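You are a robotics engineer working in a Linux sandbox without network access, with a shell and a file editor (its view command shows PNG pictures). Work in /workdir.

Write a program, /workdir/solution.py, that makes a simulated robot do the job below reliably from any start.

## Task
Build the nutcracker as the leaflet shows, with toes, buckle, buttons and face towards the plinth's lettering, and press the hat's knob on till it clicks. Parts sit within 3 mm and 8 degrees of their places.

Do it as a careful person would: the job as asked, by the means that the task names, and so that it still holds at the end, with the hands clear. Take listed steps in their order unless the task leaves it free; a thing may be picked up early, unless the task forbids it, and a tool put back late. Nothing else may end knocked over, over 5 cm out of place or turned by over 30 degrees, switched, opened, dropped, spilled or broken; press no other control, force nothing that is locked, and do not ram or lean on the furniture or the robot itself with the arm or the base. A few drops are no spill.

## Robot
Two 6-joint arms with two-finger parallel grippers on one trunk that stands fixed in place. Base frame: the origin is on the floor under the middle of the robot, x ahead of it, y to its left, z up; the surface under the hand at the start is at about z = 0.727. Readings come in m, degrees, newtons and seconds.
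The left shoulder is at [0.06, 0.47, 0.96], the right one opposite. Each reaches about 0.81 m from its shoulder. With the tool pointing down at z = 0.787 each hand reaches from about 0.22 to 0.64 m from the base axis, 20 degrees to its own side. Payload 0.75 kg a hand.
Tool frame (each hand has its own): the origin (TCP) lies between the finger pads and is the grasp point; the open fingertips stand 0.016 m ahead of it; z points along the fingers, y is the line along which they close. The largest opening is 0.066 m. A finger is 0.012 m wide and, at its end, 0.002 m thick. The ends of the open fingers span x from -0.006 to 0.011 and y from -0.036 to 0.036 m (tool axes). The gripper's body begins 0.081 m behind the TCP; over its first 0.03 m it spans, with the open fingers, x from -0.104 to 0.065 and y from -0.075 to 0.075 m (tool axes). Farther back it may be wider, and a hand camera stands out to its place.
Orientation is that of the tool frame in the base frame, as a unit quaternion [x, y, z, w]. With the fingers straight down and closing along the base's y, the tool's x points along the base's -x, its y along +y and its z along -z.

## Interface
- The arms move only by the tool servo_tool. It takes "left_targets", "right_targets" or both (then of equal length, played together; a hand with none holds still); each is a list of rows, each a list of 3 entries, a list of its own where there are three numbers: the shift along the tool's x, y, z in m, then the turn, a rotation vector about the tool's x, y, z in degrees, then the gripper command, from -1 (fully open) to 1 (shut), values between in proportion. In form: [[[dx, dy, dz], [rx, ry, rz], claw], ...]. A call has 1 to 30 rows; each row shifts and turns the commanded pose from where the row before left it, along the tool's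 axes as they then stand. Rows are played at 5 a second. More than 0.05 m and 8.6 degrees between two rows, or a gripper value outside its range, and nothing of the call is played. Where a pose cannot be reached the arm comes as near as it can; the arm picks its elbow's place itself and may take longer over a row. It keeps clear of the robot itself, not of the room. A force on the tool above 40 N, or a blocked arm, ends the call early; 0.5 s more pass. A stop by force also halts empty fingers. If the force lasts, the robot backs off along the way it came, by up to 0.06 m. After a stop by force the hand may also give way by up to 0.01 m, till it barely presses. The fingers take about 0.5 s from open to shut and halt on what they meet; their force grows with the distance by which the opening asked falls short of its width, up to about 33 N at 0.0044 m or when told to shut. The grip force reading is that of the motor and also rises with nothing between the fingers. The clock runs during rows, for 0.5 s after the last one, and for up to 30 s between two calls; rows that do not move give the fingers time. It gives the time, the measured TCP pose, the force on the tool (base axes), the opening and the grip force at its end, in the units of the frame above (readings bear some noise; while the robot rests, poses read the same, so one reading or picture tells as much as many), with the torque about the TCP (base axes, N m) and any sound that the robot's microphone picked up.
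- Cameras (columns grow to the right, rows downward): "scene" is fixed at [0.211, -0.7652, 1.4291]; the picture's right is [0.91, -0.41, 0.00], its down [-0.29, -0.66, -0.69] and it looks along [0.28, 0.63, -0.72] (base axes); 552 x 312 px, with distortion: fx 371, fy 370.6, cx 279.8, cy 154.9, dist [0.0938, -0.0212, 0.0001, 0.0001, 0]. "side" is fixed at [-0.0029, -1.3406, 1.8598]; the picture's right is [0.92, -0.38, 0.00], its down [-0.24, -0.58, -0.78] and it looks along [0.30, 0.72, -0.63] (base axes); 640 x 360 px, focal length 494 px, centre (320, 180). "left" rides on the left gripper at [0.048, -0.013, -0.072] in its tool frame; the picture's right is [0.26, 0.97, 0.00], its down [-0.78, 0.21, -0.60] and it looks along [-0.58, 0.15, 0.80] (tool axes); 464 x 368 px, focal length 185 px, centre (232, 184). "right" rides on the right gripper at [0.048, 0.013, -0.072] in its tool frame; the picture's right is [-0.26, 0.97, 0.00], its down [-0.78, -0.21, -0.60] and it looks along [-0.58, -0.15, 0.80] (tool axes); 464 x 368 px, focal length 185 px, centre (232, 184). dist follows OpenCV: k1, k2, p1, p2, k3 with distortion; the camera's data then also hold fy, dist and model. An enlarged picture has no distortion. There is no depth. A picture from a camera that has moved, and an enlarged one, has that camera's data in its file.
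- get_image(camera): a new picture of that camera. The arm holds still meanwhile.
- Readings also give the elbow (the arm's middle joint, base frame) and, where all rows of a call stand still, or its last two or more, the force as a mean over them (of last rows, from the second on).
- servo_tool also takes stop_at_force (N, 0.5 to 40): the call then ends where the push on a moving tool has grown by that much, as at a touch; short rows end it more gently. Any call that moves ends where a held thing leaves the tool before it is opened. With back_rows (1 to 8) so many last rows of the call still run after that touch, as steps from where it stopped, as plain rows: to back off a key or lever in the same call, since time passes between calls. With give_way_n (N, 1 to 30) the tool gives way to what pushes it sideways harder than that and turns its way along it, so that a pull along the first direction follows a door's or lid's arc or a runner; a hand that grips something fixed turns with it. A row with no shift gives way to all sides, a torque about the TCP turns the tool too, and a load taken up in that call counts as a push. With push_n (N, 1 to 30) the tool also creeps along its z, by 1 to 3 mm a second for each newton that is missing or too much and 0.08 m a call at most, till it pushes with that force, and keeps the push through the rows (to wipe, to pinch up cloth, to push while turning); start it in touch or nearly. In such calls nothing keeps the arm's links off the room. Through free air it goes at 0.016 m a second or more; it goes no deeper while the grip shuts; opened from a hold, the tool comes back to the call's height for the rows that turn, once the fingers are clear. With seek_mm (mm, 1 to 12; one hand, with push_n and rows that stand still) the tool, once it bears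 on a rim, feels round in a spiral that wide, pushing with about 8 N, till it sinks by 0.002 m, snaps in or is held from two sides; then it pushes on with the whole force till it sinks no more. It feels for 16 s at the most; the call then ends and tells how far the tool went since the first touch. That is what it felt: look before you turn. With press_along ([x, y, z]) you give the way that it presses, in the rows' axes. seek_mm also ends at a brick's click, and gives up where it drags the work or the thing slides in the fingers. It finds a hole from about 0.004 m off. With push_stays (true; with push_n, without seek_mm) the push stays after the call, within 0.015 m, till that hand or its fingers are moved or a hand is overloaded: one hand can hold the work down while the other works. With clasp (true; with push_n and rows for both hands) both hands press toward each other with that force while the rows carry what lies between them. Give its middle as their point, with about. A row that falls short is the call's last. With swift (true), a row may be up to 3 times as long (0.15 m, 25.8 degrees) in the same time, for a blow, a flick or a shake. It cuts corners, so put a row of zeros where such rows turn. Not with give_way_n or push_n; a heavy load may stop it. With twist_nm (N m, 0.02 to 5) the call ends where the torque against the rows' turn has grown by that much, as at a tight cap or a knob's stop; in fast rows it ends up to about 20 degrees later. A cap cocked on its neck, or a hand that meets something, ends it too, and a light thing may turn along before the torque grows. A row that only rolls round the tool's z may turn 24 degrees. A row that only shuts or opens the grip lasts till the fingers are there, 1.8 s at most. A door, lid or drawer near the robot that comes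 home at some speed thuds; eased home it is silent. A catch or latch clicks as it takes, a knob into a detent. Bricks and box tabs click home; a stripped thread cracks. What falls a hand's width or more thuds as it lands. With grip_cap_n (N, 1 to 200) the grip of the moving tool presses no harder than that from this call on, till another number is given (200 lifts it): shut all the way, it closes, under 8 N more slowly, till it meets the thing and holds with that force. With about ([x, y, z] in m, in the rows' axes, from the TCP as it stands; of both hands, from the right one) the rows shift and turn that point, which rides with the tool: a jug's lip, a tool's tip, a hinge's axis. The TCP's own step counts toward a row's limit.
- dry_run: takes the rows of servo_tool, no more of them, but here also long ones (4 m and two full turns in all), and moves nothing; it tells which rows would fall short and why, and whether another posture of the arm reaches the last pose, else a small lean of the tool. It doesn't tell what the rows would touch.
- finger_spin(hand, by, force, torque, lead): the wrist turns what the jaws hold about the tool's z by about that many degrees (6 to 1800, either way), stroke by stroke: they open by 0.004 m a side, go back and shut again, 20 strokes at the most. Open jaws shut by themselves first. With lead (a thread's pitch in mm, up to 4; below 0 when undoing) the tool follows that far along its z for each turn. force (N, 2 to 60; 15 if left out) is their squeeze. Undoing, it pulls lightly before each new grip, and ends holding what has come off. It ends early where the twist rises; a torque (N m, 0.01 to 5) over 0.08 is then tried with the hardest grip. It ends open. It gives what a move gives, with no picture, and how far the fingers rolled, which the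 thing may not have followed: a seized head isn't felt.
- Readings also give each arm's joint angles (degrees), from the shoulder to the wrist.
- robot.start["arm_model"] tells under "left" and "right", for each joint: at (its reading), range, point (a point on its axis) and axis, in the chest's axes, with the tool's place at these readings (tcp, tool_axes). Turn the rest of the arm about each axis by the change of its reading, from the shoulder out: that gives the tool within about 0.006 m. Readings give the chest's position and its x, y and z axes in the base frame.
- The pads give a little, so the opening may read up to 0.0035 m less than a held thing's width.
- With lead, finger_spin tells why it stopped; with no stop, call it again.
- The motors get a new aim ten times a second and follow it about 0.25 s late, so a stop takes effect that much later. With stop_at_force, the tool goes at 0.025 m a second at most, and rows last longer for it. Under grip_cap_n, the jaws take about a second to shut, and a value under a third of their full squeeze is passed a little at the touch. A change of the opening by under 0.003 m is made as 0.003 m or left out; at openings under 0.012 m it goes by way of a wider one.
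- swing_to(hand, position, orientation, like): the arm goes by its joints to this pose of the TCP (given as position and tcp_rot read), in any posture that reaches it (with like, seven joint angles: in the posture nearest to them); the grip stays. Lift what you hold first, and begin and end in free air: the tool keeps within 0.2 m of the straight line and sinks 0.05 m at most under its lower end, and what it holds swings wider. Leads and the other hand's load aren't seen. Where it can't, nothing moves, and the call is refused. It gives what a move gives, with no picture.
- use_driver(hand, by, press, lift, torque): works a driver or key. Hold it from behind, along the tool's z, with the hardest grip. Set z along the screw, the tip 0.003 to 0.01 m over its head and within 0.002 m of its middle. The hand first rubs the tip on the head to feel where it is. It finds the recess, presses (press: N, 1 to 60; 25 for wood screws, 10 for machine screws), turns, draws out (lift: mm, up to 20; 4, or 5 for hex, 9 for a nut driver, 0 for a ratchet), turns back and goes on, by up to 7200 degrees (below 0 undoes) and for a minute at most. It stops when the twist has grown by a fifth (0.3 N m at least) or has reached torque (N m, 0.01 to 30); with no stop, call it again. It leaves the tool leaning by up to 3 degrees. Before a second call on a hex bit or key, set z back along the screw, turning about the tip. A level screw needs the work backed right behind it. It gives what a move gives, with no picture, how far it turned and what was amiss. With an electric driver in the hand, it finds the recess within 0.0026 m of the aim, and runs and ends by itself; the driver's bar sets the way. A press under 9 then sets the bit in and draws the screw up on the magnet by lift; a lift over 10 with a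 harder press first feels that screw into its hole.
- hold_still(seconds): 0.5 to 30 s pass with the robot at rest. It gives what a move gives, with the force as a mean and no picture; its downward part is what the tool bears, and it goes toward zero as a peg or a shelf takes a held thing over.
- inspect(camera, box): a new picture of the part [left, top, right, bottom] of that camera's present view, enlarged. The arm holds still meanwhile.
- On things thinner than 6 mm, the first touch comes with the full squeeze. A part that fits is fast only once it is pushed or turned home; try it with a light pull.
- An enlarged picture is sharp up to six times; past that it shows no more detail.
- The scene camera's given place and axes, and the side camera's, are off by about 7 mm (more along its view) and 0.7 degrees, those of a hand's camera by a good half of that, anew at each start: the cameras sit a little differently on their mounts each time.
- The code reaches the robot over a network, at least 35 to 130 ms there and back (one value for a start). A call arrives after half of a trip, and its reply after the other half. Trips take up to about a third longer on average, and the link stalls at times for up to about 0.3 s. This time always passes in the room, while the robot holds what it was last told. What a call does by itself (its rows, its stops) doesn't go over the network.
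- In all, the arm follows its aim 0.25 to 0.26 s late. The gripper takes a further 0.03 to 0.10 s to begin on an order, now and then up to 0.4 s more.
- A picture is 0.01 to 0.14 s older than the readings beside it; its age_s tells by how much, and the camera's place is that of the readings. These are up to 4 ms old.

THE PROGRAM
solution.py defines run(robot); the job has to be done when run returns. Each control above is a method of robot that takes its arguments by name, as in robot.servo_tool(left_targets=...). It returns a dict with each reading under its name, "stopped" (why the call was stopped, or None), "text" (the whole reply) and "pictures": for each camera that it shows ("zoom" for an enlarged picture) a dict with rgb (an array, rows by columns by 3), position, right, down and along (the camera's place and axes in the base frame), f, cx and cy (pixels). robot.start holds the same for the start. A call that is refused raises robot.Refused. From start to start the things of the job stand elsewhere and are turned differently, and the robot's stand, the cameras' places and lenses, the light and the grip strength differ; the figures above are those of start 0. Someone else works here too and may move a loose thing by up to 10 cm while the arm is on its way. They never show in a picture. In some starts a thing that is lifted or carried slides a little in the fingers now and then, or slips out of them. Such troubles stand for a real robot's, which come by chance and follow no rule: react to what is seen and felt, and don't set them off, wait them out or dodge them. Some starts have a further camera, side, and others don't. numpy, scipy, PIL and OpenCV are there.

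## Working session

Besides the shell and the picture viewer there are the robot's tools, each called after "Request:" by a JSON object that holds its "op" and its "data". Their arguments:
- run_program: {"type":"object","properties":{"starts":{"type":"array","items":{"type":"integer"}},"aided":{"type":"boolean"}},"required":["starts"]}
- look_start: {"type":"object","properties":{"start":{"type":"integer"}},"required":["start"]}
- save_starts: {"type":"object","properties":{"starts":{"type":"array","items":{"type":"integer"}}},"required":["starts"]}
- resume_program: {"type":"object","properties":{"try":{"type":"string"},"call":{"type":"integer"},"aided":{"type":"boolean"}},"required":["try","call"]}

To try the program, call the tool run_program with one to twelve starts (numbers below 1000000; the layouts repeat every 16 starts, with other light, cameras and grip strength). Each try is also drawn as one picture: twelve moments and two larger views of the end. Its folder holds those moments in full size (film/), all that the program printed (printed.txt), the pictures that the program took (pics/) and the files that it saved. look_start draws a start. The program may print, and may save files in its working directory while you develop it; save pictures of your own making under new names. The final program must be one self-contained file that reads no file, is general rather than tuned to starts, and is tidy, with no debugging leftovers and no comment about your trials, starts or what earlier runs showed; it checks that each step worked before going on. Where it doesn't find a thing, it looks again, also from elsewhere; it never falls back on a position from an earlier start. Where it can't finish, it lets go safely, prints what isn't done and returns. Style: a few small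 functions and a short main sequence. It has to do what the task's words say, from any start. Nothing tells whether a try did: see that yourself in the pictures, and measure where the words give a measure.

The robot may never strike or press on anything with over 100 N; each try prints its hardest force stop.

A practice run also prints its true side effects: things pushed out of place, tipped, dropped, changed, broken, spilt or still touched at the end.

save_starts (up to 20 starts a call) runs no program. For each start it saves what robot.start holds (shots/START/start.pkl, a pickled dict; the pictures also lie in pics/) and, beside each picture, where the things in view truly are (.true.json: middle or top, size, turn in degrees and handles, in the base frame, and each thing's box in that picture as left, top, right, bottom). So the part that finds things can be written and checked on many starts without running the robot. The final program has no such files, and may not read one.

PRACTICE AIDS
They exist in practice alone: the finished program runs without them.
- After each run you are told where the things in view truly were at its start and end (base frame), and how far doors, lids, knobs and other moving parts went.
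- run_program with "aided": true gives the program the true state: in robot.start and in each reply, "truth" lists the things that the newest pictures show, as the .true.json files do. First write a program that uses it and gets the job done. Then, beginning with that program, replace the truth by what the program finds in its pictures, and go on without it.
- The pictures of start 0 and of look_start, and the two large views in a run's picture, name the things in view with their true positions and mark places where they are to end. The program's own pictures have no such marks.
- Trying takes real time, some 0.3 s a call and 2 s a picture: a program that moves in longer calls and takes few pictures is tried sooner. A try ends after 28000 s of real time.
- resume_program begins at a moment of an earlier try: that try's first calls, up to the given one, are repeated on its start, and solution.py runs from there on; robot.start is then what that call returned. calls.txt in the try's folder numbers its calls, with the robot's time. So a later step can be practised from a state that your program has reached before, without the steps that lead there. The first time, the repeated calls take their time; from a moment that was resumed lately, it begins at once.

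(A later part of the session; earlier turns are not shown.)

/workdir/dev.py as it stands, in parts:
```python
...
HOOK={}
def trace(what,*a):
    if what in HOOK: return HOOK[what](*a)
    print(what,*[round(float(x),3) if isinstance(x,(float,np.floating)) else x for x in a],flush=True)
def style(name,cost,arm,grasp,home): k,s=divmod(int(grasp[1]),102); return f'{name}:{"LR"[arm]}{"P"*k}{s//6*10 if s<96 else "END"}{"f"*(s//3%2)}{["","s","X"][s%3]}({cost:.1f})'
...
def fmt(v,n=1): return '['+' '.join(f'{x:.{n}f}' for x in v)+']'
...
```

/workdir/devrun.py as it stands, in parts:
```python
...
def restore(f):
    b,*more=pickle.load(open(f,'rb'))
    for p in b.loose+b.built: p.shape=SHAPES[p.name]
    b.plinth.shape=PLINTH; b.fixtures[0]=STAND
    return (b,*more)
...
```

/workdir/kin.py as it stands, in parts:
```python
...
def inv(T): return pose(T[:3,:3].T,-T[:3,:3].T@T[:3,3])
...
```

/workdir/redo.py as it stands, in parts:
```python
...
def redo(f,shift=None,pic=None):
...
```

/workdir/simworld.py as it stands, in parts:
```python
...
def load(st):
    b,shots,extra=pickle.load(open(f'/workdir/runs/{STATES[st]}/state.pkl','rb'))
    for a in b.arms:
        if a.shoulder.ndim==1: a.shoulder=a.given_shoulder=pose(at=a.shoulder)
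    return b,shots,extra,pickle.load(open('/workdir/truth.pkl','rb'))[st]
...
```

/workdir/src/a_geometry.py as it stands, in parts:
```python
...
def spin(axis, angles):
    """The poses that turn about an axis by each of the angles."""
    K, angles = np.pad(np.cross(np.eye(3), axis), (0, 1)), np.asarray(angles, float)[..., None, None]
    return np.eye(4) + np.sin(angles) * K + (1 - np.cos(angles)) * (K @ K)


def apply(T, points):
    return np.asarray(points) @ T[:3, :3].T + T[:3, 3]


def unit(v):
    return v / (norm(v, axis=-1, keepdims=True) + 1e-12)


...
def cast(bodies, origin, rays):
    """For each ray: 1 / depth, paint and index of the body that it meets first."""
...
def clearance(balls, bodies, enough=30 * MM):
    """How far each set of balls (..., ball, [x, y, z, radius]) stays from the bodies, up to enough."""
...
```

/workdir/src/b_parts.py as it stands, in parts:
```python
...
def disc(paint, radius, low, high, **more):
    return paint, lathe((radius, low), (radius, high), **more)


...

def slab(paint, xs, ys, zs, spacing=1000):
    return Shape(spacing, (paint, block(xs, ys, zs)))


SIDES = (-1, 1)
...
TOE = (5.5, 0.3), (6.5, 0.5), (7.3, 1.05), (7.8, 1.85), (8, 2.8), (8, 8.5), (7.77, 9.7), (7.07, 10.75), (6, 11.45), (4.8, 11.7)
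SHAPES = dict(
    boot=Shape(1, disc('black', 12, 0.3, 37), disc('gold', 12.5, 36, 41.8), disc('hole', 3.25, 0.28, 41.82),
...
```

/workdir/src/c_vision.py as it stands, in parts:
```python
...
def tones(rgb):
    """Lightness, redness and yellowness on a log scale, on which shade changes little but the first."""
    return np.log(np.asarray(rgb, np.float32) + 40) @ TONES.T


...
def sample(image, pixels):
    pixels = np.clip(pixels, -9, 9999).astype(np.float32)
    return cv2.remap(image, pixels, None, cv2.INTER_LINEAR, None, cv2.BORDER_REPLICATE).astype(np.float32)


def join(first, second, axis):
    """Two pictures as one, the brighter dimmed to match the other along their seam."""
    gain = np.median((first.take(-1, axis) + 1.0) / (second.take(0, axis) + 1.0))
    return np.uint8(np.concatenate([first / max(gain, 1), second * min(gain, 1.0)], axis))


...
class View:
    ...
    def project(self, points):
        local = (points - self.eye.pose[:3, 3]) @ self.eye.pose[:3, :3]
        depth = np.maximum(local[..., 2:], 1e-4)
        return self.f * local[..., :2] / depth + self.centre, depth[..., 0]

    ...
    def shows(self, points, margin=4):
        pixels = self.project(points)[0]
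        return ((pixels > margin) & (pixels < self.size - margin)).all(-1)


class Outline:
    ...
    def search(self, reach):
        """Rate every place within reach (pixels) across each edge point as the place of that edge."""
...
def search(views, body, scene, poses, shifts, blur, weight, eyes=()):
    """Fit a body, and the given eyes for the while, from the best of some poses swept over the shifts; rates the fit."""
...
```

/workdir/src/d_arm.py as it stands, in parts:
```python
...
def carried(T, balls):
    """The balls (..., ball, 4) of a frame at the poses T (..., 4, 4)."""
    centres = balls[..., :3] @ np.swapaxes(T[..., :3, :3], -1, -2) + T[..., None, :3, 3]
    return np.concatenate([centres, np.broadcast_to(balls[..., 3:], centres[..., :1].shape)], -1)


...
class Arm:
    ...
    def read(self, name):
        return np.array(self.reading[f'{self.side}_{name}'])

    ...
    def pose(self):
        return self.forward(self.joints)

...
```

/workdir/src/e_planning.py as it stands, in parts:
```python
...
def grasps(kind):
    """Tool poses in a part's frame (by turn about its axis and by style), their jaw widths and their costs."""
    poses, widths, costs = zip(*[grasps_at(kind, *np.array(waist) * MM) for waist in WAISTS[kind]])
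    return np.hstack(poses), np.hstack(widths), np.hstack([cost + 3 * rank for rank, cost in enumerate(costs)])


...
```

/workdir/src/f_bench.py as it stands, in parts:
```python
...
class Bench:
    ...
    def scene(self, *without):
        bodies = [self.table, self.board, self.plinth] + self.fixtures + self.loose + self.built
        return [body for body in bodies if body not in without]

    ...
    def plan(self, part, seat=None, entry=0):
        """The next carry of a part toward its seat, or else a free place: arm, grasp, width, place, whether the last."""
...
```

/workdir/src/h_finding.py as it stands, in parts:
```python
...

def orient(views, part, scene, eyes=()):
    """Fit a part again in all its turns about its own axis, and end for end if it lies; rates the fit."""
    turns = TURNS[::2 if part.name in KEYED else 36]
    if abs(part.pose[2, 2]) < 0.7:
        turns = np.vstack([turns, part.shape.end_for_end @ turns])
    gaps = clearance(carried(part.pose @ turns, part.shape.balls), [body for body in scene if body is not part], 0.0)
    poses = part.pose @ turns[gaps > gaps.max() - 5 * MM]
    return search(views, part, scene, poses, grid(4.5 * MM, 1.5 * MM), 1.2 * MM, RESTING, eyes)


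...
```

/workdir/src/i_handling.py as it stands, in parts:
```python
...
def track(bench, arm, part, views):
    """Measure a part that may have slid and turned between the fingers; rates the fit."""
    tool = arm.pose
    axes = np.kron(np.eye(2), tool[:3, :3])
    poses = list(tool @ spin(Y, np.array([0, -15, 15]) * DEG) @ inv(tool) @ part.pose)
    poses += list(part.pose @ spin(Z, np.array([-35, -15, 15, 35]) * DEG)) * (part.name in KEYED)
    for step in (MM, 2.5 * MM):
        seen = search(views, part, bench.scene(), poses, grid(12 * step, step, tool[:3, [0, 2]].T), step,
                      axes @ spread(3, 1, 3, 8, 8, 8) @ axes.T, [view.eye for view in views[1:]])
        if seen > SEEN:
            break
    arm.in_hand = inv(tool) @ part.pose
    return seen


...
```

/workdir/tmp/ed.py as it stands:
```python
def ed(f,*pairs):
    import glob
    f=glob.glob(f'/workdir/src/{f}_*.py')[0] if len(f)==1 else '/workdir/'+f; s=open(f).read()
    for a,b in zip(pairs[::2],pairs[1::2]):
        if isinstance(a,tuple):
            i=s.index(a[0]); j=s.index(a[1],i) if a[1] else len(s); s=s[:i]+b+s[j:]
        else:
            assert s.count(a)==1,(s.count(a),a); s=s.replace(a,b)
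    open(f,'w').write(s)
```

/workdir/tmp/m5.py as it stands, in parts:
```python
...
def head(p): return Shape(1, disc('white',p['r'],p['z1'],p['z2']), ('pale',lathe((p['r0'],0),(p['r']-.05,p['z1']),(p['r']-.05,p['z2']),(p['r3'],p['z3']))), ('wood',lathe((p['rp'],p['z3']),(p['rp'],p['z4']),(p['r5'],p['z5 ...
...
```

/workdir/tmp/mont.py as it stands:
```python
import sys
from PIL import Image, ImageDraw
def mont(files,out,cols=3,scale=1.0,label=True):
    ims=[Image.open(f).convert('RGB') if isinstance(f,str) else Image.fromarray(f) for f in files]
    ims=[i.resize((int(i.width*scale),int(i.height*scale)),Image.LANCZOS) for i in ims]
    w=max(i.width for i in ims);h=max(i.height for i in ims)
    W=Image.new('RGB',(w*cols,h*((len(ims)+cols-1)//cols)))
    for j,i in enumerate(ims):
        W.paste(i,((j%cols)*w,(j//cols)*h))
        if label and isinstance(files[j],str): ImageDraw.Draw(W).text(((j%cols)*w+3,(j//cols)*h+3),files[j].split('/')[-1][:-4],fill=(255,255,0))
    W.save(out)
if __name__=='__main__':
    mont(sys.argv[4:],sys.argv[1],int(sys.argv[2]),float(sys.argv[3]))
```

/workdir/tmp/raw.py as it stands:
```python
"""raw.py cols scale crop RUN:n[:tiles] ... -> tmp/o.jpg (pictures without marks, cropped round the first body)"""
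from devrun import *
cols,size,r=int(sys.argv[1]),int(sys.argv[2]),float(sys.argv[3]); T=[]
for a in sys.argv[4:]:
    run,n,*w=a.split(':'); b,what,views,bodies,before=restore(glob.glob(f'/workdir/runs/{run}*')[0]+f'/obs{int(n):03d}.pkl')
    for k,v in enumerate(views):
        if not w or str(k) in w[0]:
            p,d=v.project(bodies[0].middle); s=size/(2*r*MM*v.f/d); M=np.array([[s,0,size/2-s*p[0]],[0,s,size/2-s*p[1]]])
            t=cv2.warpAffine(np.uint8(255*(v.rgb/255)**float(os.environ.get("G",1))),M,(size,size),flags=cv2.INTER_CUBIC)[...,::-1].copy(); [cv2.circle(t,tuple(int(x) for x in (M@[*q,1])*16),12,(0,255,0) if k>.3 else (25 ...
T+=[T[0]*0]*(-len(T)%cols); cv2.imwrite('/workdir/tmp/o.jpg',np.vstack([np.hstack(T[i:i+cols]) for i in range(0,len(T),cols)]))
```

View /workdir/tmp/o.jpg

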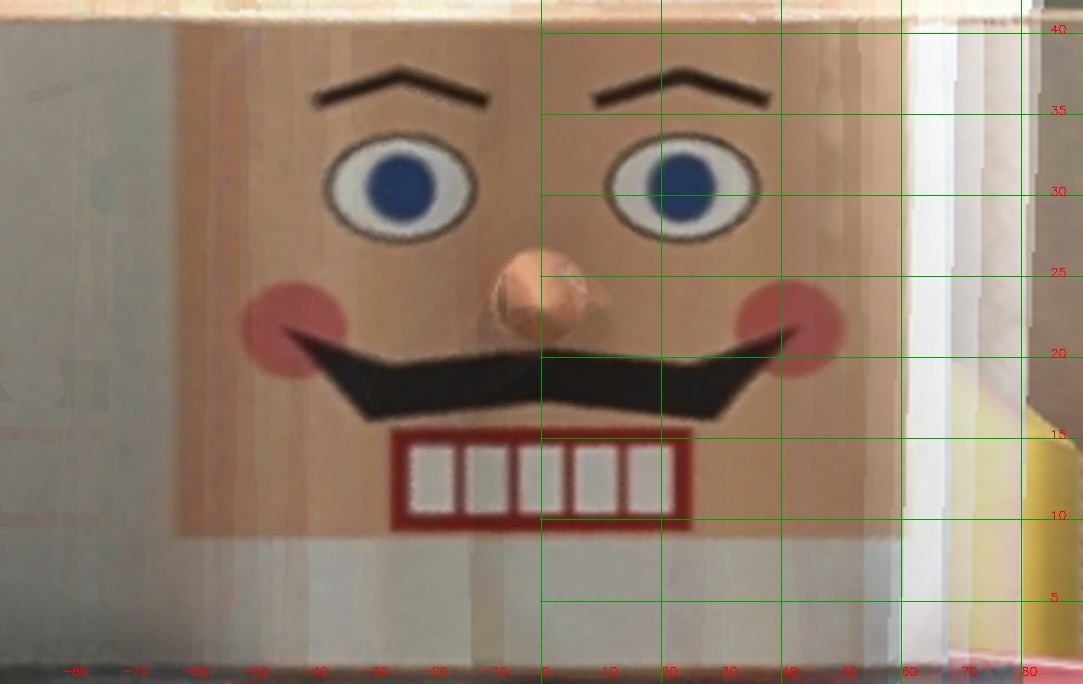

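```bash
cd /workdir && cat > tmp/h2.py <<'E'
"""head yaw in examine observations vs truth (start yaw scrambled)"""
from redo import *
import re
yaw=lambda T:np.degrees(np.arctan2(T[1,0],T[0,0])); w=lambda a:(a+180)%360-180
HOOK['other']=lambda *a:0; kind=os.environ.get('K','head'); dev.try_kind=lambda *a:(0,None); t0=time.time(); rng=np.random.default_rng(int(os.environ.get('S',0)))
for d in sorted(sum((glob.glob(f'/workdir/runs/{a}*') for a in sys.argv[1:]),[])):
    if not os.path.exists(d+'/lag.pkl'): continue
    L,TR=pickle.load(open(d+'/lag.pkl','rb')); out=[]
    for n in map(int,re.findall(r'obs(\d+) examine '+kind,open(d+'/log.txt').read())):
        tr=[t for k,c,T in TR if k==n for t in T or [] if t['name'].endswith(kind)]
        if not tr or any(t['tilt']>5 for t in tr): continue
        _,_,seen,_,T,alt,b=redo(f'{d}/obs{n:03d}.pkl',shift=np.r_[0,0,0,0,0,rng.uniform(-3,3)] if kind=='head' else None)
        t=min(tr,key=lambda t:norm(t['centre']-T[0][:3,3]))
        out.append(f"{n}:{w(yaw(T[0])-t['yaw']):+.0f}({seen[0]*100:.0f},{alt*100:.0f})")
    if out: print(d[-7:],*out,flush=True)
print('cpu',time.time()-t0)
E
(./py tmp/h2.py 031 > tmp/d1.txt 2>&1 & ./py tmp/h2.py 032 030 029 > tmp/d2.txt 2>&1; wait); cat tmp/d1.txt tmp/d2.txt
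```

```text
tart131 58:-86(56,100) 59:-0(60,81) 64:-0(69,57)
tart133 77:-177(59,84) 82:+1(61,48)
tart134 63:-1(61,67) 68:-0(62,55)
tart136 59:-47(50,89) 64:-2(62,94) 65:+1(65,68)
tart137 58:-98(36,97) 59:-95(33,95) 60:-1(47,29) 65:+0(60,16)
tart141 71:+0(63,84) 76:+0(57,66)
tart142 76:-0(67,63)
tart143 73:-1(50,72) 74:-1(50,60) 79:+73(52,99) 80:-179(42,92) 81:+172(44,98) 87:-0(59,66) 93:-119(44,93) 94:+0(41,91) 95:+83(41,99) 101:+1(51,84) 107:+1(45,99)
cpu 11.895071506500244
Traceback (most recent call last):
  File "/workdir/tmp/h2.py", line 8, in <module>
    L,TR=pickle.load(open(d+'/lag.pkl','rb')); out=[]
    ^^^^
ValueError: too many values to unpack (expected 2)
```

```bash
cd /workdir && cp -r src tmp/src_032 && cat > tmp/e.py <<'E'
import sys; sys.path.insert(0,'tmp')
from ed import ed
ed('b', '''def slab(paint''', '''def wrapped(angles, heights, radius=21.2):
    """Points on the side of the head."""
    return np.stack([radius * np.sin(angles * DEG), -radius * np.cos(angles * DEG), heights], -1)


def decal(layer, paint, corners):
    """A patch of paint on the head, from its corners (angle, height)."""
    rim = np.linspace(corners, np.roll(corners, 1, 0), 4, endpoint=False).reshape(-1, 2)
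    return paint, wrapped(*rim.T, 21.3 + 0.02 * layer)


def slab(paint''',
"SHAPES = dict(", """FACE = [(paint, np.array(corners) * (side, 1)) for side in SIDES for paint, *corners in (
    ('red', (0, 9.2), (25, 9.2), (25, 15.6), (0, 15.6)), ('white', (0, 10.3), (22, 10.3), (22, 14.6), (0, 14.6)),
    ('black', (0, 17.3), (29, 16.1), (25, 19.5), (0, 20.6)), ('black', (29, 16.1), (42, 21.8), (25, 19.5)),
    ('black', (9, 35.3), (23, 36.8), (23, 38), (9, 36.4)), ('black', (38, 35.3), (23, 36.8), (23, 38), (38, 36.4)),
    ('blue', (18, 29), (29, 29), (29, 32), (18, 32)))]
SHAPES = dict(""")
ed('h', ("def orient(", "    gaps = clearance(carried(part.pose @ turns"), '''def strokes(colours):
    """Where the side of the head, unrolled to half mm by degrees, has dark lines or spots."""
    light = tones(colours)[..., 0]
    return np.minimum((ndimage.grey_closing(light, (13, 1)) - light) / 0.25, 1)


def likely_turns(views, part, scene):
    """The turns about its axis that a part may have: for a head, those that bring its face onto the strokes in view."""
    if part.name != 'head':
        return TURNS[::2 if part.name in KEYED else 36]
    side, painted = wrapped(*np.meshgrid(np.arange(-180, 180), np.arange(80) / 2)) * MM, np.full((80, 360, 3), 200, np.uint8)
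    for paint, corners in FACE:
        cv2.fillPoly(painted, [np.int32(np.round(corners * (1, 2) + (180, 0)))], PAINTS[paint])
    points, evidence = apply(part.pose, side), np.zeros(side.shape[:2])
    for view in views:
        pixels, depth = view.project(points)
        facing = (unit(apply(inv(part.pose), view.eye.pose[:3, 3]) - side) * unit(side * [1, 1, 0])).sum(-1)
        seen = view.shows(points) & (facing > 0.4)
        seen[seen] = view.cast(scene, pixels[seen])[0] * (depth[seen] - 2 * MM) < 1
        evidence += seen * facing * (strokes(sample(view.smooth, pixels)) - 0.3)
    merit = np.fft.irfft(np.fft.rfft(evidence) * np.fft.rfft(strokes(painted)).conj()).sum(0) / strokes(painted).sum()
    trace('face', merit)  #DEV
    return spin(Z, merit.argmax() * DEG) @ TURNS[np.roll(merit, -merit.argmax())[::10] > merit.max() - 0.03]


def orient(views, part, scene, eyes=()):
    """Fit a part again in its likely turns about its own axis, and end for end if it lies; rates the fit."""
    poses = np.empty((0, 4, 4))
    for part.pose in [part.pose] + [part.pose @ part.shape.end_for_end] * bool(abs(part.pose[2, 2]) < 0.7):
        poses = np.vstack([poses, part.pose @ likely_turns(views, part, scene)])
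''', """carried(part.pose @ turns, part.shape.balls)""","carried(poses, part.shape.balls)",
"""    poses = part.pose @ turns[gaps > gaps.max() - 5 * MM]
    return search(views, part, scene, poses, grid""","""    return search(views, part, scene, poses[gaps > gaps.max() - 5 * MM], grid""")
ed('tmp/h2.py', "t0=time.time()","MER=[]; HOOK['face']=MER.append; t0=time.time()", '{alt*100:.0f})")','{alt*100:.0f},m{MER[-1].max()*100:.0f}/{np.roll(MER[-1],-MER[-1].argmax())[20:-20].max()*100:.0f})")') if 0 else 0
s=open('tmp/h2.py').read().replace("t0=time.time();","MER=[]; HOOK['face']=MER.append; t0=time.time();").replace('{alt*100:.0f})")','{alt*100:.0f},m{MER[-1].max()*100:.0f}/{np.roll(MER[-1],-MER[-1].argmax())[20:-20].max()*100:.0f})")'); open('tmp/h2.py','w').write(s)
E
./py tmp/e.py; echo "HOOK['face']=lambda m:0" >> dev.py; (./py tmp/h2.py 031 > tmp/d1.txt 2>&1 & ./py tmp/h2.py 032 030 > tmp/d2.txt 2>&1; wait); cat tmp/d1.txt tmp/d2.txt
```

```text
tart131 58:+0(57,0,m15/1) 59:+0(60,0,m15/1) 64:-0(69,0,m58/16)
tart133 77:-0(54,0,m44/9) 82:+1(62,0,m47/15)
tart134 63:-1(61,0,m30/7) 68:-0(62,0,m56/16)
tart136 59:+0(55,0,m45/12) 64:-16(62,21,m0/0) 65:+1(65,0,m50/16)
tart137 58:-1(48,0,m31/8) 59:-1(49,0,m45/11) 60:-1(47,0,m47/10) 65:+0(60,0,m81/23)
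tart141 71:+26(61,98,m0/0) 76:+0(57,0,m50/14)
tart142 76:-0(67,0,m23/6)
tart143 73:-1(49,0,m6/0) 74:-1(50,0,m36/10) 79:+0(44,0,m43/16) 80:+0(43,0,m42/13) 81:+0(43,0,m62/19) 87:-0(59,0,m40/12) 93:+0(41,0,m33/11) 94:+0(41,0,m25/9) 95:+0(40,0,m23/4) 101:+0(51,87,m1/-0) 107:+1(45,0,m31/11)
cpu 6.116354703903198
start34 67:+145(20,67,m0/0)
start37 78:+0(57,86,m0/0)
start42 64:-0(65,0,m12/0) 67:+69(64,97,m2/0) 73:-1(59,0,m17/0)
start47 67:-0(62,0,m66/21) 73:+1(59,0,m14/1)
tart144 53:-0(57,0,m64/18) 58:+0(52,0,m54/16)
tart145 53:+0(55,0,m19/2) 54:+0(57,0,m9/1) 59:+1(61,0,m55/15)
tart146 65:-1(56,0,m51/16) 70:-1(66,0,m52/15)
tart148 57:-1(59,0,m38/10) 58:-1(61,0,m38/10) 63:-1(65,0,m50/15)
tart151 59:+0(71,0,m49/15) 64:+1(57,0,m51/17)
tart154 53:-0(63,73,m1/0) 58:+0(69,0,m50/16)
tart155 65:+1(62,0,m84/26) 70:+1(67,0,m55/18)
tart156 54:-1(60,82,m0/0) 58:-1(66,82,m1/0) 63:-0(63,0,m55/15)
cpu 5.614306688308716
```

```bash
cd /workdir && cat > tmp/e.py <<'E'
import sys; sys.path.insert(0,'tmp')
from ed import ed
ed('h', ("def likely_turns(", "    side, painted"), '''def face_merits(views, head, scene):
    """How well a head's face, turned on by each whole degree, suits the dark strokes that the views show on it."""
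''', "apply(part.pose, side)","apply(head.pose, side)","apply(inv(part.pose), view.eye","apply(inv(head.pose), view.eye",
("    merit = np.fft.irfft","def orient("), '''    return np.fft.irfft(np.fft.rfft(evidence) * np.fft.rfft(strokes(painted)).conj()).sum(0) / strokes(painted).sum()


def likely_turns(views, part, scene):
    if part.name != 'head':
        return TURNS[::2 if part.name in KEYED else 36]
    merits = face_merits(views, part, scene)
    trace('face', merits)  #DEV
    return spin(Z, merits.argmax() * DEG) @ TURNS[np.roll(merits, -merits.argmax())[::10] > merits.max() - 0.03]


''',
'''def examine(bench, part):''','''def in_doubt(bench, part, views):
    if part.name == 'head':
        return face_merits(views, part, bench.scene())[0] < 0.15
    return part.rivals and part.name != 'leg'


def examine(bench, part):''',
"while len(views) < (4 if part.rivals and part.name != 'leg' else 2):","while len(views) < 2 or len(views) < 4 and in_doubt(bench, part, views):")
E
./py tmp/e.py; cat > tmp/h3.py <<'E'
"""head yaw in sights vs truth, from the true yaw + 0, 12, -25"""
from redo import *
import re
yaw=lambda T:np.degrees(np.arctan2(T[1,0],T[0,0])); w=lambda a:(a+180)%360-180; t0=time.time(); E=[]; R=[]
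for d in sorted(sum((glob.glob(f'/workdir/runs/{a}*') for a in sys.argv[1:]),[])):
    L,TR=pickle.load(open(d+'/lag.pkl','rb')); out=[]
    for n in map(int,re.findall(r'obs(\d+) sight head',open(d+'/log.txt').read())):
        tr=[t for k,c,T in TR if k==n for t in T or [] if t['name'].endswith('head')]
        if not tr: continue
        f=f'{d}/obs{n:03d}.pkl'; y0=yaw(restore(f)[4][0]); e=[]
        for o in (12,-25,0):
            _,_,seen,_,T,alt,b=redo(f,shift=np.r_[0,0,0,0,0,w(tr[0]['yaw']+o-y0)*DEG]); e.append(w(yaw(T[0])-tr[0]['yaw']))
        E.append(e); R.append(seen[0])
        if np.abs(e).max()>3 or seen[0]<.33: out.append(f'{n}:{fmt(e,0)}({seen[0]*100:.0f})')
    if out: print(d[-7:],*out,flush=True)
print(len(E),'median',np.median(np.abs(E),0),'>4:',(np.abs(E)>4).sum(0),'rating',fmt(np.percentile(R,[0,10,50]),2),'cpu',time.time()-t0)
E
(./py tmp/h3.py 031 > tmp/d1.txt 2>&1 & ./py tmp/h3.py 032 030 > tmp/d2.txt 2>&1; wait); cat tmp/d1.txt tmp/d2.txt
```

```text
tart134 66:[-1 -12 -1](49)
tart142 68:[1 -35 3](8) 74:[47 -1 -1](48) 75:[47 -1 -1](46)
tart143 77:[-0 10 -0](45) 82:[-0 -54 -0](41) 91:[-24 -61 -46](47) 92:[-24 -62 -43](48) 102:[0 -53 0](53)
37 median [0.41 0.45 0.41] >4: [4 7 2] rating [0.08 0.45 0.51] cpu 55.92169976234436
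start47 78:[58 -0 -0](55) 79:[47 -1 35](62)
tart144 59:[0 -5 0](55)
tart151 65:[1 -4 1](62)
47 median [0.45 0.44 0.42] >4: [2 2 1] rating [0.48 0.54 0.59] cpu 71.96836113929749
```

```bash
cd /workdir && cat > tmp/e.py <<'E'
import sys; sys.path.insert(0,'tmp')
from ed import ed
ed('h', """def likely_turns(views, part, scene):
""",'''def likely_turns(views, part, scene):
    """The turns about its own axis that are worth trying on a part, the likeliest first."""
''', "    merits = face_merits(views, part, scene)\n","    merits = face_merits(views, part, scene) - np.interp(range(360), (0, 20, 180, 340, 360), (0, 0.02, 0.03, 0.02, 0))\n",
"merits.max() - 0.03]","merits.max() - 0.05]")
ed('i', "* (part.name in KEYED)\n","* (part.name in ('boot', 'skirt', 'chest'))\n",
"""            break
    arm.in_hand = inv(tool) @ part.pose
""","""            break
    part.pose = part.pose @ likely_turns(views, part, bench.scene())[0]
    arm.in_hand = inv(tool) @ part.pose
""")
s=open('tmp/h3.py').read().replace("sight head'","sight '+K").replace("endswith('head')","endswith(K)").replace("E=[];","E=[]; K=os.environ.get('K','head');").replace("y0=yaw(restore(f)[4][0]);","T0=restore(f)[4][0]; y0=yaw(T0); tr.sort(key=lambda t:norm(t['centre']-apply(T0,SHAPES[K].middle)));"); open('tmp/h3.py','w').write(s)
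E
./py tmp/e.py; (./py tmp/h3.py 031 032 030 > tmp/d1.txt 2>&1 & K=boot ./py tmp/h3.py 031 032 > tmp/d2.txt 2>&1; wait); cat tmp/d1.txt tmp/d2.txt;  (K=skirt ./py tmp/h3.py 031 032 > tmp/d1.txt 2>&1 & K=chest ./py tmp/h3.py 031 032 > tmp/d2.txt 2>&1; wait); cat tmp/d1.txt tmp/d2.txt
```

```text
start42 70:[-1 -21 -1](63) 71:[11 -0 -0](60)
tart142 68:[-18 -35 -17](8) 74:[15 -13 -1](48) 75:[13 -13 -1](46)
84 median [0.42 0.42 0.42] >4: [4 4 1] rating [0.08 0.45 0.57] cpu 100.17847847938538
102 median [0.41 0.4  0.39] >4: [0 0 0] rating [0.38 0.44 0.58] cpu 103.01541209220886
48 median [0.52 0.51 0.51] >4: [0 0 0] rating [0.44 0.49 0.55] cpu 58.22811198234558
tart131 42:[1 8 1](49) 43:[1 5 1](52)
tart133 51:[0 5 0](35) 52:[-0 -8 -0](34)
tart134 47:[-1 -5 -1](60) 48:[-1 -4 -1](59)
tart136 39:[1 5 1](50) 40:[0 5 0](50)
tart137 42:[-1 -7 -1](56) 43:[-1 -7 -1](58)
tart141 55:[-1 6 -1](53) 56:[-1 -9 -1](54)
tart142 45:[0 -8 0](48) 46:[-0 -9 1](46) 48:[-0 6 -0](64)
tart143 57:[-0 -7 -0](53) 58:[-0 8 -0](53)
tart144 37:[-1 7 -1](36) 38:[0 7 0](34)
tart145 37:[-1 5 -1](58)
48 median [0.55 1.49 0.56] >4: [ 0 19  0] rating [0.34 0.43 0.53] cpu 77.56923627853394
```

```bash
cd /workdir && cp src/b_parts.py tmp/b_keep.py && cat > tmp/e.py <<'E'
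import sys; sys.path.insert(0,'tmp')
from ed import ed
ed('b', ("FACE = [","SHAPES = dict("), """FACE = [(paint, np.array(corners) * (side, 1)) for paint, *corners in (
    ('black', (0, 17.3), (29, 16.1), (25, 19.5), (0, 20.6)), ('black', (29, 16.1), (42, 21.8), (25, 19.5)),
    ('black', (9, 35.3), (23, 36.8), (23, 38), (9, 36.4)), ('black', (38, 35.3), (23, 36.8), (23, 38), (38, 36.4)),
    ('red', (0, 9.2), (25, 9.2), (25, 15.6), (0, 15.6)), ('white', (0, 10.3), (22, 10.3), (22, 14.6), (0, 14.6)),
    ('blue', (18, 29), (29, 29), (29, 32), (18, 32))) for side in SIDES]
""", ("               *[('black', [point for a in range(0, 29, 7)","    hat=Shape"), """               *[decal(0, *patch) for patch in FACE[:4]], disc('white', 21.36, 10.3, 14.6, arc=(-22, 22))),
""", "21.29, 8.9, 15.6","21.29, 9.2, 15.6")
E
./py tmp/e.py; (./py tmp/h3.py 031 032 030 > tmp/d1.txt 2>&1 & ./py tmp/h2.py 031 032 > tmp/d2.txt 2>&1; wait); cat tmp/d1.txt tmp/d2.txt
```

```text
start42 70:[9 -21 -1](62) 71:[11 -0 -0](60)
tart142 68:[-15 -27 -12](7) 74:[-1 -12 -1](48) 75:[15 -12 -1](46)
84 median [0.41 0.41 0.41] >4: [4 4 1] rating [0.07 0.47 0.60] cpu 104.33372712135315
tart131 58:+0(58,0,m12/-1) 59:+0(61,0,m12/-1) 64:-0(72,0,m53/13)
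tart133 77:-0(56,0,m41/6) 82:+1(64,0,m45/12)
tart134 63:-1(62,0,m27/5) 68:-0(64,0,m55/14)
tart136 59:+0(57,0,m42/10) 64:-8(62,89,m0/-2) 65:+1(67,0,m47/14)
tart137 58:-1(49,0,m28/6) 59:-1(50,0,m42/8) 60:-1(49,0,m44/9) 65:+0(64,0,m78/20)
tart141 71:+0(62,85,m0/-2) 76:+0(61,0,m48/11)
tart142 76:-0(67,0,m20/4)
tart143 73:-1(50,0,m4/-3) 74:-1(52,0,m33/7) 79:+0(47,0,m41/13) 80:+0(45,0,m40/10) 81:+0(45,0,m59/16) 87:-0(61,0,m37/10) 93:+0(43,0,m31/9) 94:+0(43,0,m23/7) 95:+0(41,0,m21/1) 101:+0(52,82,m-2/-3) 107:+1(48,0,m28/8)
tart144 53:-0(59,0,m61/17) 58:+0(55,0,m53/15)
tart145 53:+0(57,0,m18/1) 54:+0(58,0,m7/-0) 59:+1(65,0,m52/12)
tart146 65:-1(59,0,m49/14) 70:-1(69,0,m55/15)
tart148 57:-1(60,0,m37/8) 58:-1(62,0,m38/9) 63:-1(69,0,m46/12)
tart151 59:+0(73,0,m46/13) 64:+1(62,0,m50/15)
tart154 53:-0(64,72,m-1/-3) 58:+0(71,0,m49/14)
tart155 65:+1(64,0,m79/23) 70:+1(70,0,m53/15)
tart156 54:-1(60,84,m-2/-2) 58:-1(67,77,m-1/-3) 63:-0(66,0,m51/12)
cpu 10.202773571014404
```

```bash
cd /workdir && cat > tmp/e.py <<'E'
import sys; sys.path.insert(0,'tmp')
from ed import ed
ed('b', "def decal(layer, paint, corners)","def decal(paint, corners)","21.3 + 0.02 * layer","21.3","decal(0, *patch)","decal(*patch)","def wrapped(angles, heights, radius=21.2)","def wrapped(angles, heights)",
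"np.stack([radius * np.sin(angles * DEG), -radius * np.cos","np.stack([21.3 * np.sin(angles * DEG), -21.3 * np.cos","wrapped(*rim.T, 21.3)","wrapped(*rim.T)")
E
./py tmp/e.py; cat > tmp/audit.py <<'E'
"""audit.py RUN..: anomalies only"""
import sys,glob,re,numpy as np
V=lambda s:[np.array(x.split(),float) for x in re.findall(r'\[([^\]]*)\]',s)]; N=np.linalg.norm
for d in sorted(sum((glob.glob(f'/workdir/runs/{a}*') for a in sys.argv[1:]),[])):
    out=[]; step=''; plans=[]; n=dict(settle=0,stir=0,near=0); last=0
    for l in open(d+'/log.txt'):
        w=l.split()
        if w[0]=='==':
            if len(plans)>2: out.append('>'.join(plans))
            if n['stir']>1: out.append(f"{step}:stir{n['stir']}")
            if n['near']>2: out.append(f"{step}:tries{n['near']//2}")
            step=w[2]; plans=[]; n=dict(settle=0,stir=0,near=0)
            if w[1]=='end': out.append('c'+w[3])
        elif w[0]=='plan': plans.append(w[1])
        elif w[0] in n: n[w[0]]+=1; last=V(l)[0]
        elif w[0]=='grip':
            if n['settle']>5: out.append(f'{step}:settle{last}')
            n['settle']=0
            if abs(float(w[1])-float(w[2])-.0015)>.003: out.append(f'{step}:grip{w[1]}/{w[2]}')
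        elif w[0]=='SITS':
            v=V(l)[0]
            if N(v[:3])>1.5 or v[3]>3.5: out.append(l.strip())
        elif w[0][:3]=='obs':
            r=[float(x) for x in re.findall(r':(\d\.\d+)',l)]; v=V(l)
            if min(r)<.33 or w[1]!='examine' and any(N(x[:3])>4 or N(x[3:])>6 for x in v): out.append(f"{w[0][3:]}{w[1][0]}:{w[2].split(':')[0]}{'/'.join(f'{x*100:.0f}' for x in r)}({max(N(x[:3]) for x in v):.0f}mm{max(N(x[3:]) for x in v):.0f}d)")
        elif w[0]=='press' and int(w[1])>16: out.append('press'+w[1])
        elif w[0]=='votes': out.append(l.strip())
        elif w[0]=='VERDICT': out.append('OK' if w[1]=='OK' else l.strip())
        elif w[0] in ('Trouble:','Stopped:','CRASH','REFUSED') or w[0]=='SOUND' and 'snap' not in l: out.append(l.strip())
    print(d[-7:].lstrip('start'),'|',' ; '.join(out))
E
./py tmp/audit.py 031 032; ./py redo.py 031_start133:$(grep -o "^obs[0-9]* examine head" runs/031_start133/log.txt | tr -dc '0-9\n' | paste -sd,) 031_start142:$(grep -o "^obs[0-9]* examine head" runs/031_start142/log.txt | tr -dc '0-9\n' | paste -sd,) | grep -v ^other;  grep "examine head" runs/031_start1{33,42}/log.txt | cut -c19-
```

```text
131 | leg:stir2 ; 25e:leg13(19mm179d) ; Trouble: the leg is not where it was seen. ; SITS skirt [-0.6 -1.3 0.7 0.6] ; 41r:chest30(0mm0d) ; arm:stir7 ; OK ; c1125
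133 | boot:settle[-0.1  0.1 -1.5] ; leg:settle[-0.6  0.2 -0.4] ; 38r:skirt28(1mm1d) ; 39r:skirt26(1mm1d) ; skirt:grip0.023/0.0112 ; 40h:skirt26(1mm18d) ; 50r:chest32(1mm0d) ; 60s:arm43/30(6mm1d) ; 67e:head4(15mm109d) ; Trouble: the head is not where it was seen. ; 75r:head25(3mm3d) ; head:settle[ 0.2 -0.5 -0.1] ; 76h:head37(3mm19d) ; head:R90f(6.6)>head:R40f(3.2)>head:R30f(0.6) ; OK ; c1352
134 | boot:stir2 ; boot:settle[-0.3 -0.5 -1.4] ; boot:L110fs(9.6)>boot:L40fs(4.6)>boot:R30(1.0) ; SITS chest [0.1 0.1 -1.6 1.6] ; OK ; c1101
136 | 3r:boot21(0mm3d) ; 4s:boot59/49(1mm12d) ; 26s:leg62/30(1mm1d) ; 27s:leg62/31(0mm0d) ; Trouble: no arm is to be seen. ; arm:stir3 ; head:settle[-0.1 -0.5  0.2] ; OK ; c1145
137 | 2r:boot42(4mm4d) ; 4s:boot58/74(3mm6d) ; 11s:boot61/47(5mm1d) ; 59e:head28(1mm36d) ; head:stir2 ; OK ; c1167
141 | SITS boot [-0.3 -0.0 0.4 5.0] ; boot:tries2 ; SITS boot [-0.0 -0.1 0.4 4.3] ; skirt:settle[-0.5 -0.5 -0.8] ; skirt:grip0.023/0.0109 ; 44h:skirt35(8mm30d) ; SOUND 'thud' ; Trouble: the skirt is not in the fingers. ; 53r:chest30(0mm1d) ; 54r:chest31(0mm1d) ; hat:settle[ 0.8 -0.1  0.6] ; OK ; c1286
142 | boot:stir3 ; 44r:chest31(0mm1d) ; 64h:head41(2mm15d) ; head:settle[ -8.1 -14.7 -15.2] ; 68s:head8/41(8mm12d) ; Trouble: the head or the chest is not where it should be. ; 69h:head9(13mm5d) ; OK ; c1261
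143 | 52r:chest32(1mm0d) ; 56r:chest32(1mm0d) ; 77s:head31/53(0mm1d) ; 78s:head32/53(0mm0d) ; 82s:head27/49(2mm7d) ; SITS head [-0.1 -0.3 -0.2 139.7] ; 85s:head30/43(1mm17d) ; 86s:head30/47(0mm16d) ; SITS head [-0.1 0.1 0.1 153.2] ; 96s:head41/54(3mm17d) ; SITS head [0.2 0.1 -0.1 136.5] ; 97r:head28(2mm6d) ; 98r:head27(1mm7d) ; 99s:head28/42(3mm21d) ; 100s:head37/41(1mm31d) ; SITS head [-0.5 0.3 0.3 72.3] ; head:R40(0.9)>head:L30(1.0)>head:L30(1.0)>head:L30(1.0)>head:L20(0.5) ; head:tries5 ; OK ; c1497
144 | leg:settle[-0.6  1.7 -1.1] ; leg:settle[-0.4 -0.4 -0.5] ; 29r:skirt32(0mm0d) ; OK ; c1091
145 | chest:settle[ 0.8 -0.4  1.9] ; 70h:knob66(1mm15d) ; 79s:knob46/63(1mm8d) ; knob:LENDfs(16.1)>knob:L90fs(16.9)>knob:L80s(5.3) ; OK ; c1128
146 | 88e:drum2(10mm8d) ; Trouble: the drum is not where it was seen. ; OK ; c1225
148 | boot:settle[0.5 0.3 0. ] ; 4s:boot63/69(2mm17d) ; 9r:boot2(13mm12d) ; Trouble: the boot is no longer in its place. ; 68s:hat59/46(11mm0d) ; 80h:drum40(8mm14d) ; OK ; c1117
151 | 4s:boot53/67(5mm4d) ; 20r:leg3(12mm0d) ; Trouble: the leg is no longer in its place. ; 72e:knob18(8mm19d) ; Trouble: the knob is not where it was seen. ; OK ; c1186
154 | chest:settle[0.4 1.6 1.3] ; OK ; c1090
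155 | boot:settle[-0.4  0.2 -1.4] ; SITS boot [-0.1 0.1 0.3 6.5] ; boot:tries2 ; chest:settle[0.  0.9 2. ] ; OK ; c1175
156 | OK ; c994
031_start133/obs067 examine head:0.03[11.6 10.9 5.7 -33.7 27.3 -96.9] alt0.83 
031_start133/obs068 examine head:0.54[-0.8 -0.1 1.3 -0.3 1.7 -1.2]  
031_start133/obs072 examine head:0.67[-0.0 1.1 -0.1 -0.2 -0.1 0.0] alt0.99 
031_start133/obs073 examine head:0.64[-0.2 -0.2 -0.8 0.1 0.5 0.2]  
031_start133/obs077 examine head:0.56[-0.3 0.4 -1.2 -0.1 -0.0 -18.4]  
031_start133/obs082 examine head:0.64[-0.5 -0.7 -0.3 -0.4 0.4 0.7]  
031_start142/obs061 examine head:0.55[-0.4 0.5 0.4 -0.3 0.7 0.4]  
031_start142/obs065 examine head:0.69[-1.3 -2.3 0.8 -12.2 5.4 0.9] alt0.79 
031_start142/obs070 examine head:0.74[-0.3 0.6 -0.6 26.2 -15.8 -0.9] alt1.00 
031_start142/obs071 examine head:0.69[-0.6 -0.6 -0.3 -16.8 9.1 0.3] alt0.80 
031_start142/obs076 examine head:0.67[0.7 1.6 0.1 0.7 -0.4 0.6]  
log.txt:obs67 examine head:0.04 [10.1 9.7 5.5 -35.6 26.6 -99.9] alt [0.75]
log.txt:obs68 examine head:0.50 [-1.0 -0.6 2.1 0.0 1.9 -0.8] alt [0.42]
log.txt:obs72 examine head:0.58 [0.2 1.3 0.6 -0.5 -0.2 -0.1] alt [0.96]
log.txt:obs73 examine head:0.57 [-0.1 -0.0 0.0 0.0 0.1 0.2] alt [0.72]
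log.txt:obs77 examine head:0.52 [0.1 0.5 -0.5 -0.2 0.0 -18.4] alt [0.55]
log.txt:obs82 examine head:0.60 [0.2 -1.3 0.5 -0.6 0.0 -1.0] alt [0.52]
log.txt:obs61 examine head:0.50 [0.3 -0.3 0.2 -0.1 1.1 0.8] alt [0.57]
log.txt:obs65 examine head:0.63 [-1.1 -2.5 1.3 -11.7 5.6 1.0] alt [0.71]
log.txt:obs70 examine head:0.62 [0.2 1.0 -0.4 16.4 -10.8 -0.8] alt [0.98]
log.txt:obs71 examine head:0.58 [-0.2 -0.6 -0.1 -16.7 9.1 0.5] alt [0.83]
log.txt:obs76 examine head:0.64 [1.0 1.8 0.7 0.7 -0.3 0.6] alt [0.54]
```

```bash
cd /workdir && (./py tmp/s2.py 031 > tmp/d1.txt 2>&1 & ./py tmp/s2.py 032 > tmp/d2.txt 2>&1; wait); cat tmp/d1.txt tmp/d2.txt
```

```text
031_start131 118 head43 drum45 | false knob40 knob36 knob25 cpu45
031_start133 117 head53 | false knob31 knob28 head23 cpu53
031_start134 124 boot44 head53 | false knob33 knob14 leg13 cpu35
031_start136 138 boot43 MISS:arm[0.60 -0.13]best0.00 head33 knob44 | false leg21 knob21 knob18 cpu97
031_start137 223 head33 knob39 drum44 | false knob38 knob37 knob35 cpu76
031_start141 122 head58 | false knob37 knob35 knob32 cpu21
031_start142 116 head43 | false knob33 knob32 knob22 cpu53
031_start143 114 boot45 head44 | false leg34 knob26 knob25 cpu55
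032_start144 122 MISS:head[0.40 -0.20]best0.00 | false knob29 knob22 leg20 cpu71
032_start145 139 head41 | false knob27 knob24 head20 cpu33
032_start146 113 boot41 head47 hat41 | false knob43 knob29 knob22 cpu56
032_start148 107 head65 | false knob33 knob20 arm13 cpu18
032_start151 116 head61 | false knob48 knob42 knob41 cpu22
032_start154 135 head53 | false knob41 knob29 knob22 cpu19
032_start155 135 head58 | false knob24 knob19 knob16 cpu25
032_start156 113 head56 drum45 | false knob32 knob17 knob16 cpu22
```

```bash
cd /workdir && cat > tmp/p4.py <<'E'
from devrun import *
import re
P=[]; HOOK['plan']=lambda *a:P.append(a)
S=[restore(f"{d}/state{re.findall(r'== 4 skirt call (\d+)',open(d+'/log.txt').read())[0]}.pkl")[0] for d in sum((glob.glob('runs/'+a) for a in ('031_start133','031_start141','031_start143','030_start37','030_start45','030_start47','030_start61','030_start77','030_start93','032_start146')),[]) if '== 4 skirt' in open(d+'/log.txt').read()]
for W in ([(34,11.5,11.5)],[(31.5,11.5,11.5)],[(31.5,10,6)],[(34,10,6)],[(32,10,8)]):
    WAISTS['skirt']=[(18,29,21.5)]+W; grasps.cache_clear(); print(W,end=' ')
    for b in S:
        p=[p for p in b.loose if p.name=='skirt'][0]; _,base,seat,e=b.step
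        try: a,g,w,pl,last=b.plan(p,base.pose@seat,e); print(style(*P[-1])[6:]+'>'*(not last)+f'a{np.degrees(np.arccos(abs(g[1,1]))):.0f}',end=' ')
        except Trouble: print('none',end=' ')
    print()
print([fmt([p for p in b.loose if p.name=='skirt'][0].middle,2) for b in S])
E
./py tmp/p4.py
```

```text
[(34, 11.5, 11.5)] LP50(9.3)>a40 RP60s(10.6)>a50 LP60(8.5)>a70 LP50(9.2)>a40 RP50s(10.0)>a30 LP60(8.3)>a70 L30(1.0)a0 
[(31.5, 11.5, 11.5)] LP50(9.4)>a40 RP50X(25.3)>a40 LP60(8.7)>a60 LP50(9.4)>a40 RP50s(10.2)>a30 LP60(8.5)>a60 L30(1.0)a0 
[(31.5, 10, 6)] L50s(11.1)>a30 R50X(27.9)>a40 L60s(9.9)>a80 L50s(11.1)>a30 R50X(27.4)>a40 L60s(9.7)>a80 L30(1.0)a0 
[(34, 10, 6)] L50s(11.1)>a30 R50X(27.9)>a40 L60s(9.9)>a80 L50s(11.1)>a30 R50X(27.4)>a40 L60s(9.7)>a80 L30(1.0)a0 
[(32, 10, 8)] L50s(11.1)>a30 R50X(27.9)>a40 L60s(9.9)>a80 L50s(11.1)>a30 RP50s(13.7)>a30 L60s(9.7)>a80 L30(1.0)a0 
['[0.69 0.09 0.76]', '[0.64 -0.01 0.75]', '[0.63 0.07 0.76]', '[0.69 0.09 0.76]', '[0.64 -0.01 0.76]', '[0.63 0.07 0.76]', '[0.64 0.45 0.75]']
```

```bash
cd /workdir && sed -i 's/^for W in .*/for W in ([(32.5,11.5,11.5)],[(32,11.5,11.5),(34,11.5,11.5)],[(32.5,11.5,10)]):/' tmp/p4.py && ./py tmp/p4.py; grep -n "plan skirt" -A14 runs/031_start141/log.txt | cut -c1-130 | head -60; ./py tmp/raw.py 4 280 50 031_start141:42 031_start141:43 031_start141:44 031_start133:39 031_start133:40 031_start143:40 031_start143:41 031_start143:42
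```

```text
[(32.5, 11.5, 11.5)] LP50(9.3)>a40 RP60s(11.6)>a50 LP60(8.5)>a70 LP50(9.3)>a40 RP50s(10.2)>a30 LP60(8.3)>a70 L30(1.0)a0 
[(32, 11.5, 11.5), (34, 11.5, 11.5)] LP50(9.4)>a40 RP60s(12.2)>a50 LP60(8.5)>a60 LP50(9.3)>a40 RP50s(10.2)>a30 LP60(8.3)>a60 L30(1.0)a0 
[(32.5, 11.5, 10)] L50s(11.1)>a30 RP60s(17.1)>a50 L60s(9.9)>a80 L50s(11.1)>a30 RP50s(13.3)>a30 L60s(9.7)>a80 L30(1.0)a0 
['[0.69 0.09 0.76]', '[0.64 -0.01 0.75]', '[0.63 0.07 0.76]', '[0.69 0.09 0.76]', '[0.64 -0.01 0.76]', '[0.63 0.07 0.76]', '[0.64 0.45 0.75]']
169:plan skirt:RP50s(10.2) rest
170-obs42 resting skirt:0.40 [1.2 -0.4 0.9 0.2 -0.2 0.3] 
171-obs43 resting skirt:0.36 [-0.6 -0.3 -0.2 -0.1 -0.1 0.0] 
172-  settle [0.8 -0.3 -3.9]
173-  settle [0.4 -0.6 -3.9]
174-  settle [-1.7 0.5 -3.3]
175-  settle [-1.4 -1.1 -3.3]
176-  settle [-1.5 -1.2 -3.3]
177-  settle [-0.5 -0.5 -0.8]
178-grip 0.023 0.0109 33.2
179-obs44 held skirt:0.35 [6.2 4.5 0.8 1.9 -2.2 29.9] 
180-SOUND 'thud'
181-Trouble: the skirt is not in the fingers.
182-work 0.622 [0.4 -0.0 0.0]
183-survey arm69 chest66 arm64 hat64 knob54(t94) skirt53 head52 drum47 cpu 96
--
186:plan skirt:R20f(1.7) home
187-obs46 resting skirt:0.67 [-0.3 0.8 1.3 0.4 -0.3 -0.6] 
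188-obs47 resting skirt:0.68 [-0.3 0.2 -0.5 0.6 0.0 -0.1] 
189-  settle [0.0 0.4 0.0]
190-grip 0.043 0.0411 32.9
191-obs48 sight skirt:0.60 [-0.1 -0.2 -0.5 0.5 0.3 -0.0] plinth:0.67 [-0.4 -0.9 1.1 -0.2 0.1 -0.1] 
192-obs49 sight skirt:0.58 [-0.1 0.1 -0.2 0.2 0.1 0.0] plinth:0.68 [0.2 0.7 -0.4 0.2 -0.2 0.1] 
193-  near [-0.2 1.2 16.4 0.2 -0.0 0.0] F [6 12 0]
194-  near [-0.4 0.0 14.0 0.2 -0.2 -0.1] F [8 13 -0]
195-  down [-0.1 -0.3 9.3 -0.1 0.1 0.0] F [-2 -2 2]
196-  down [0.3 0.4 6.7 0.0 0.1 0.0] F [0 2 2]
197-  down [-0.2 -0.2 2.9 -0.1 0.0 0.2] F [6 8 0]
198-  down [0.5 0.2 0.1 0.1 -0.3 -0.2] F [1 5 8]
199-obs50 examine skirt:0.61 [-0.4 -0.3 -0.4 -0.1 0.5 0.1] alt [0.86]
200-obs51 sight skirt:0.53 [0.5 0.1 -0.0 -0.1 -0.2 0.3] plinth:0.55 [0.0 0.1 -1.0 -0.1 0.1 0.1] 
```

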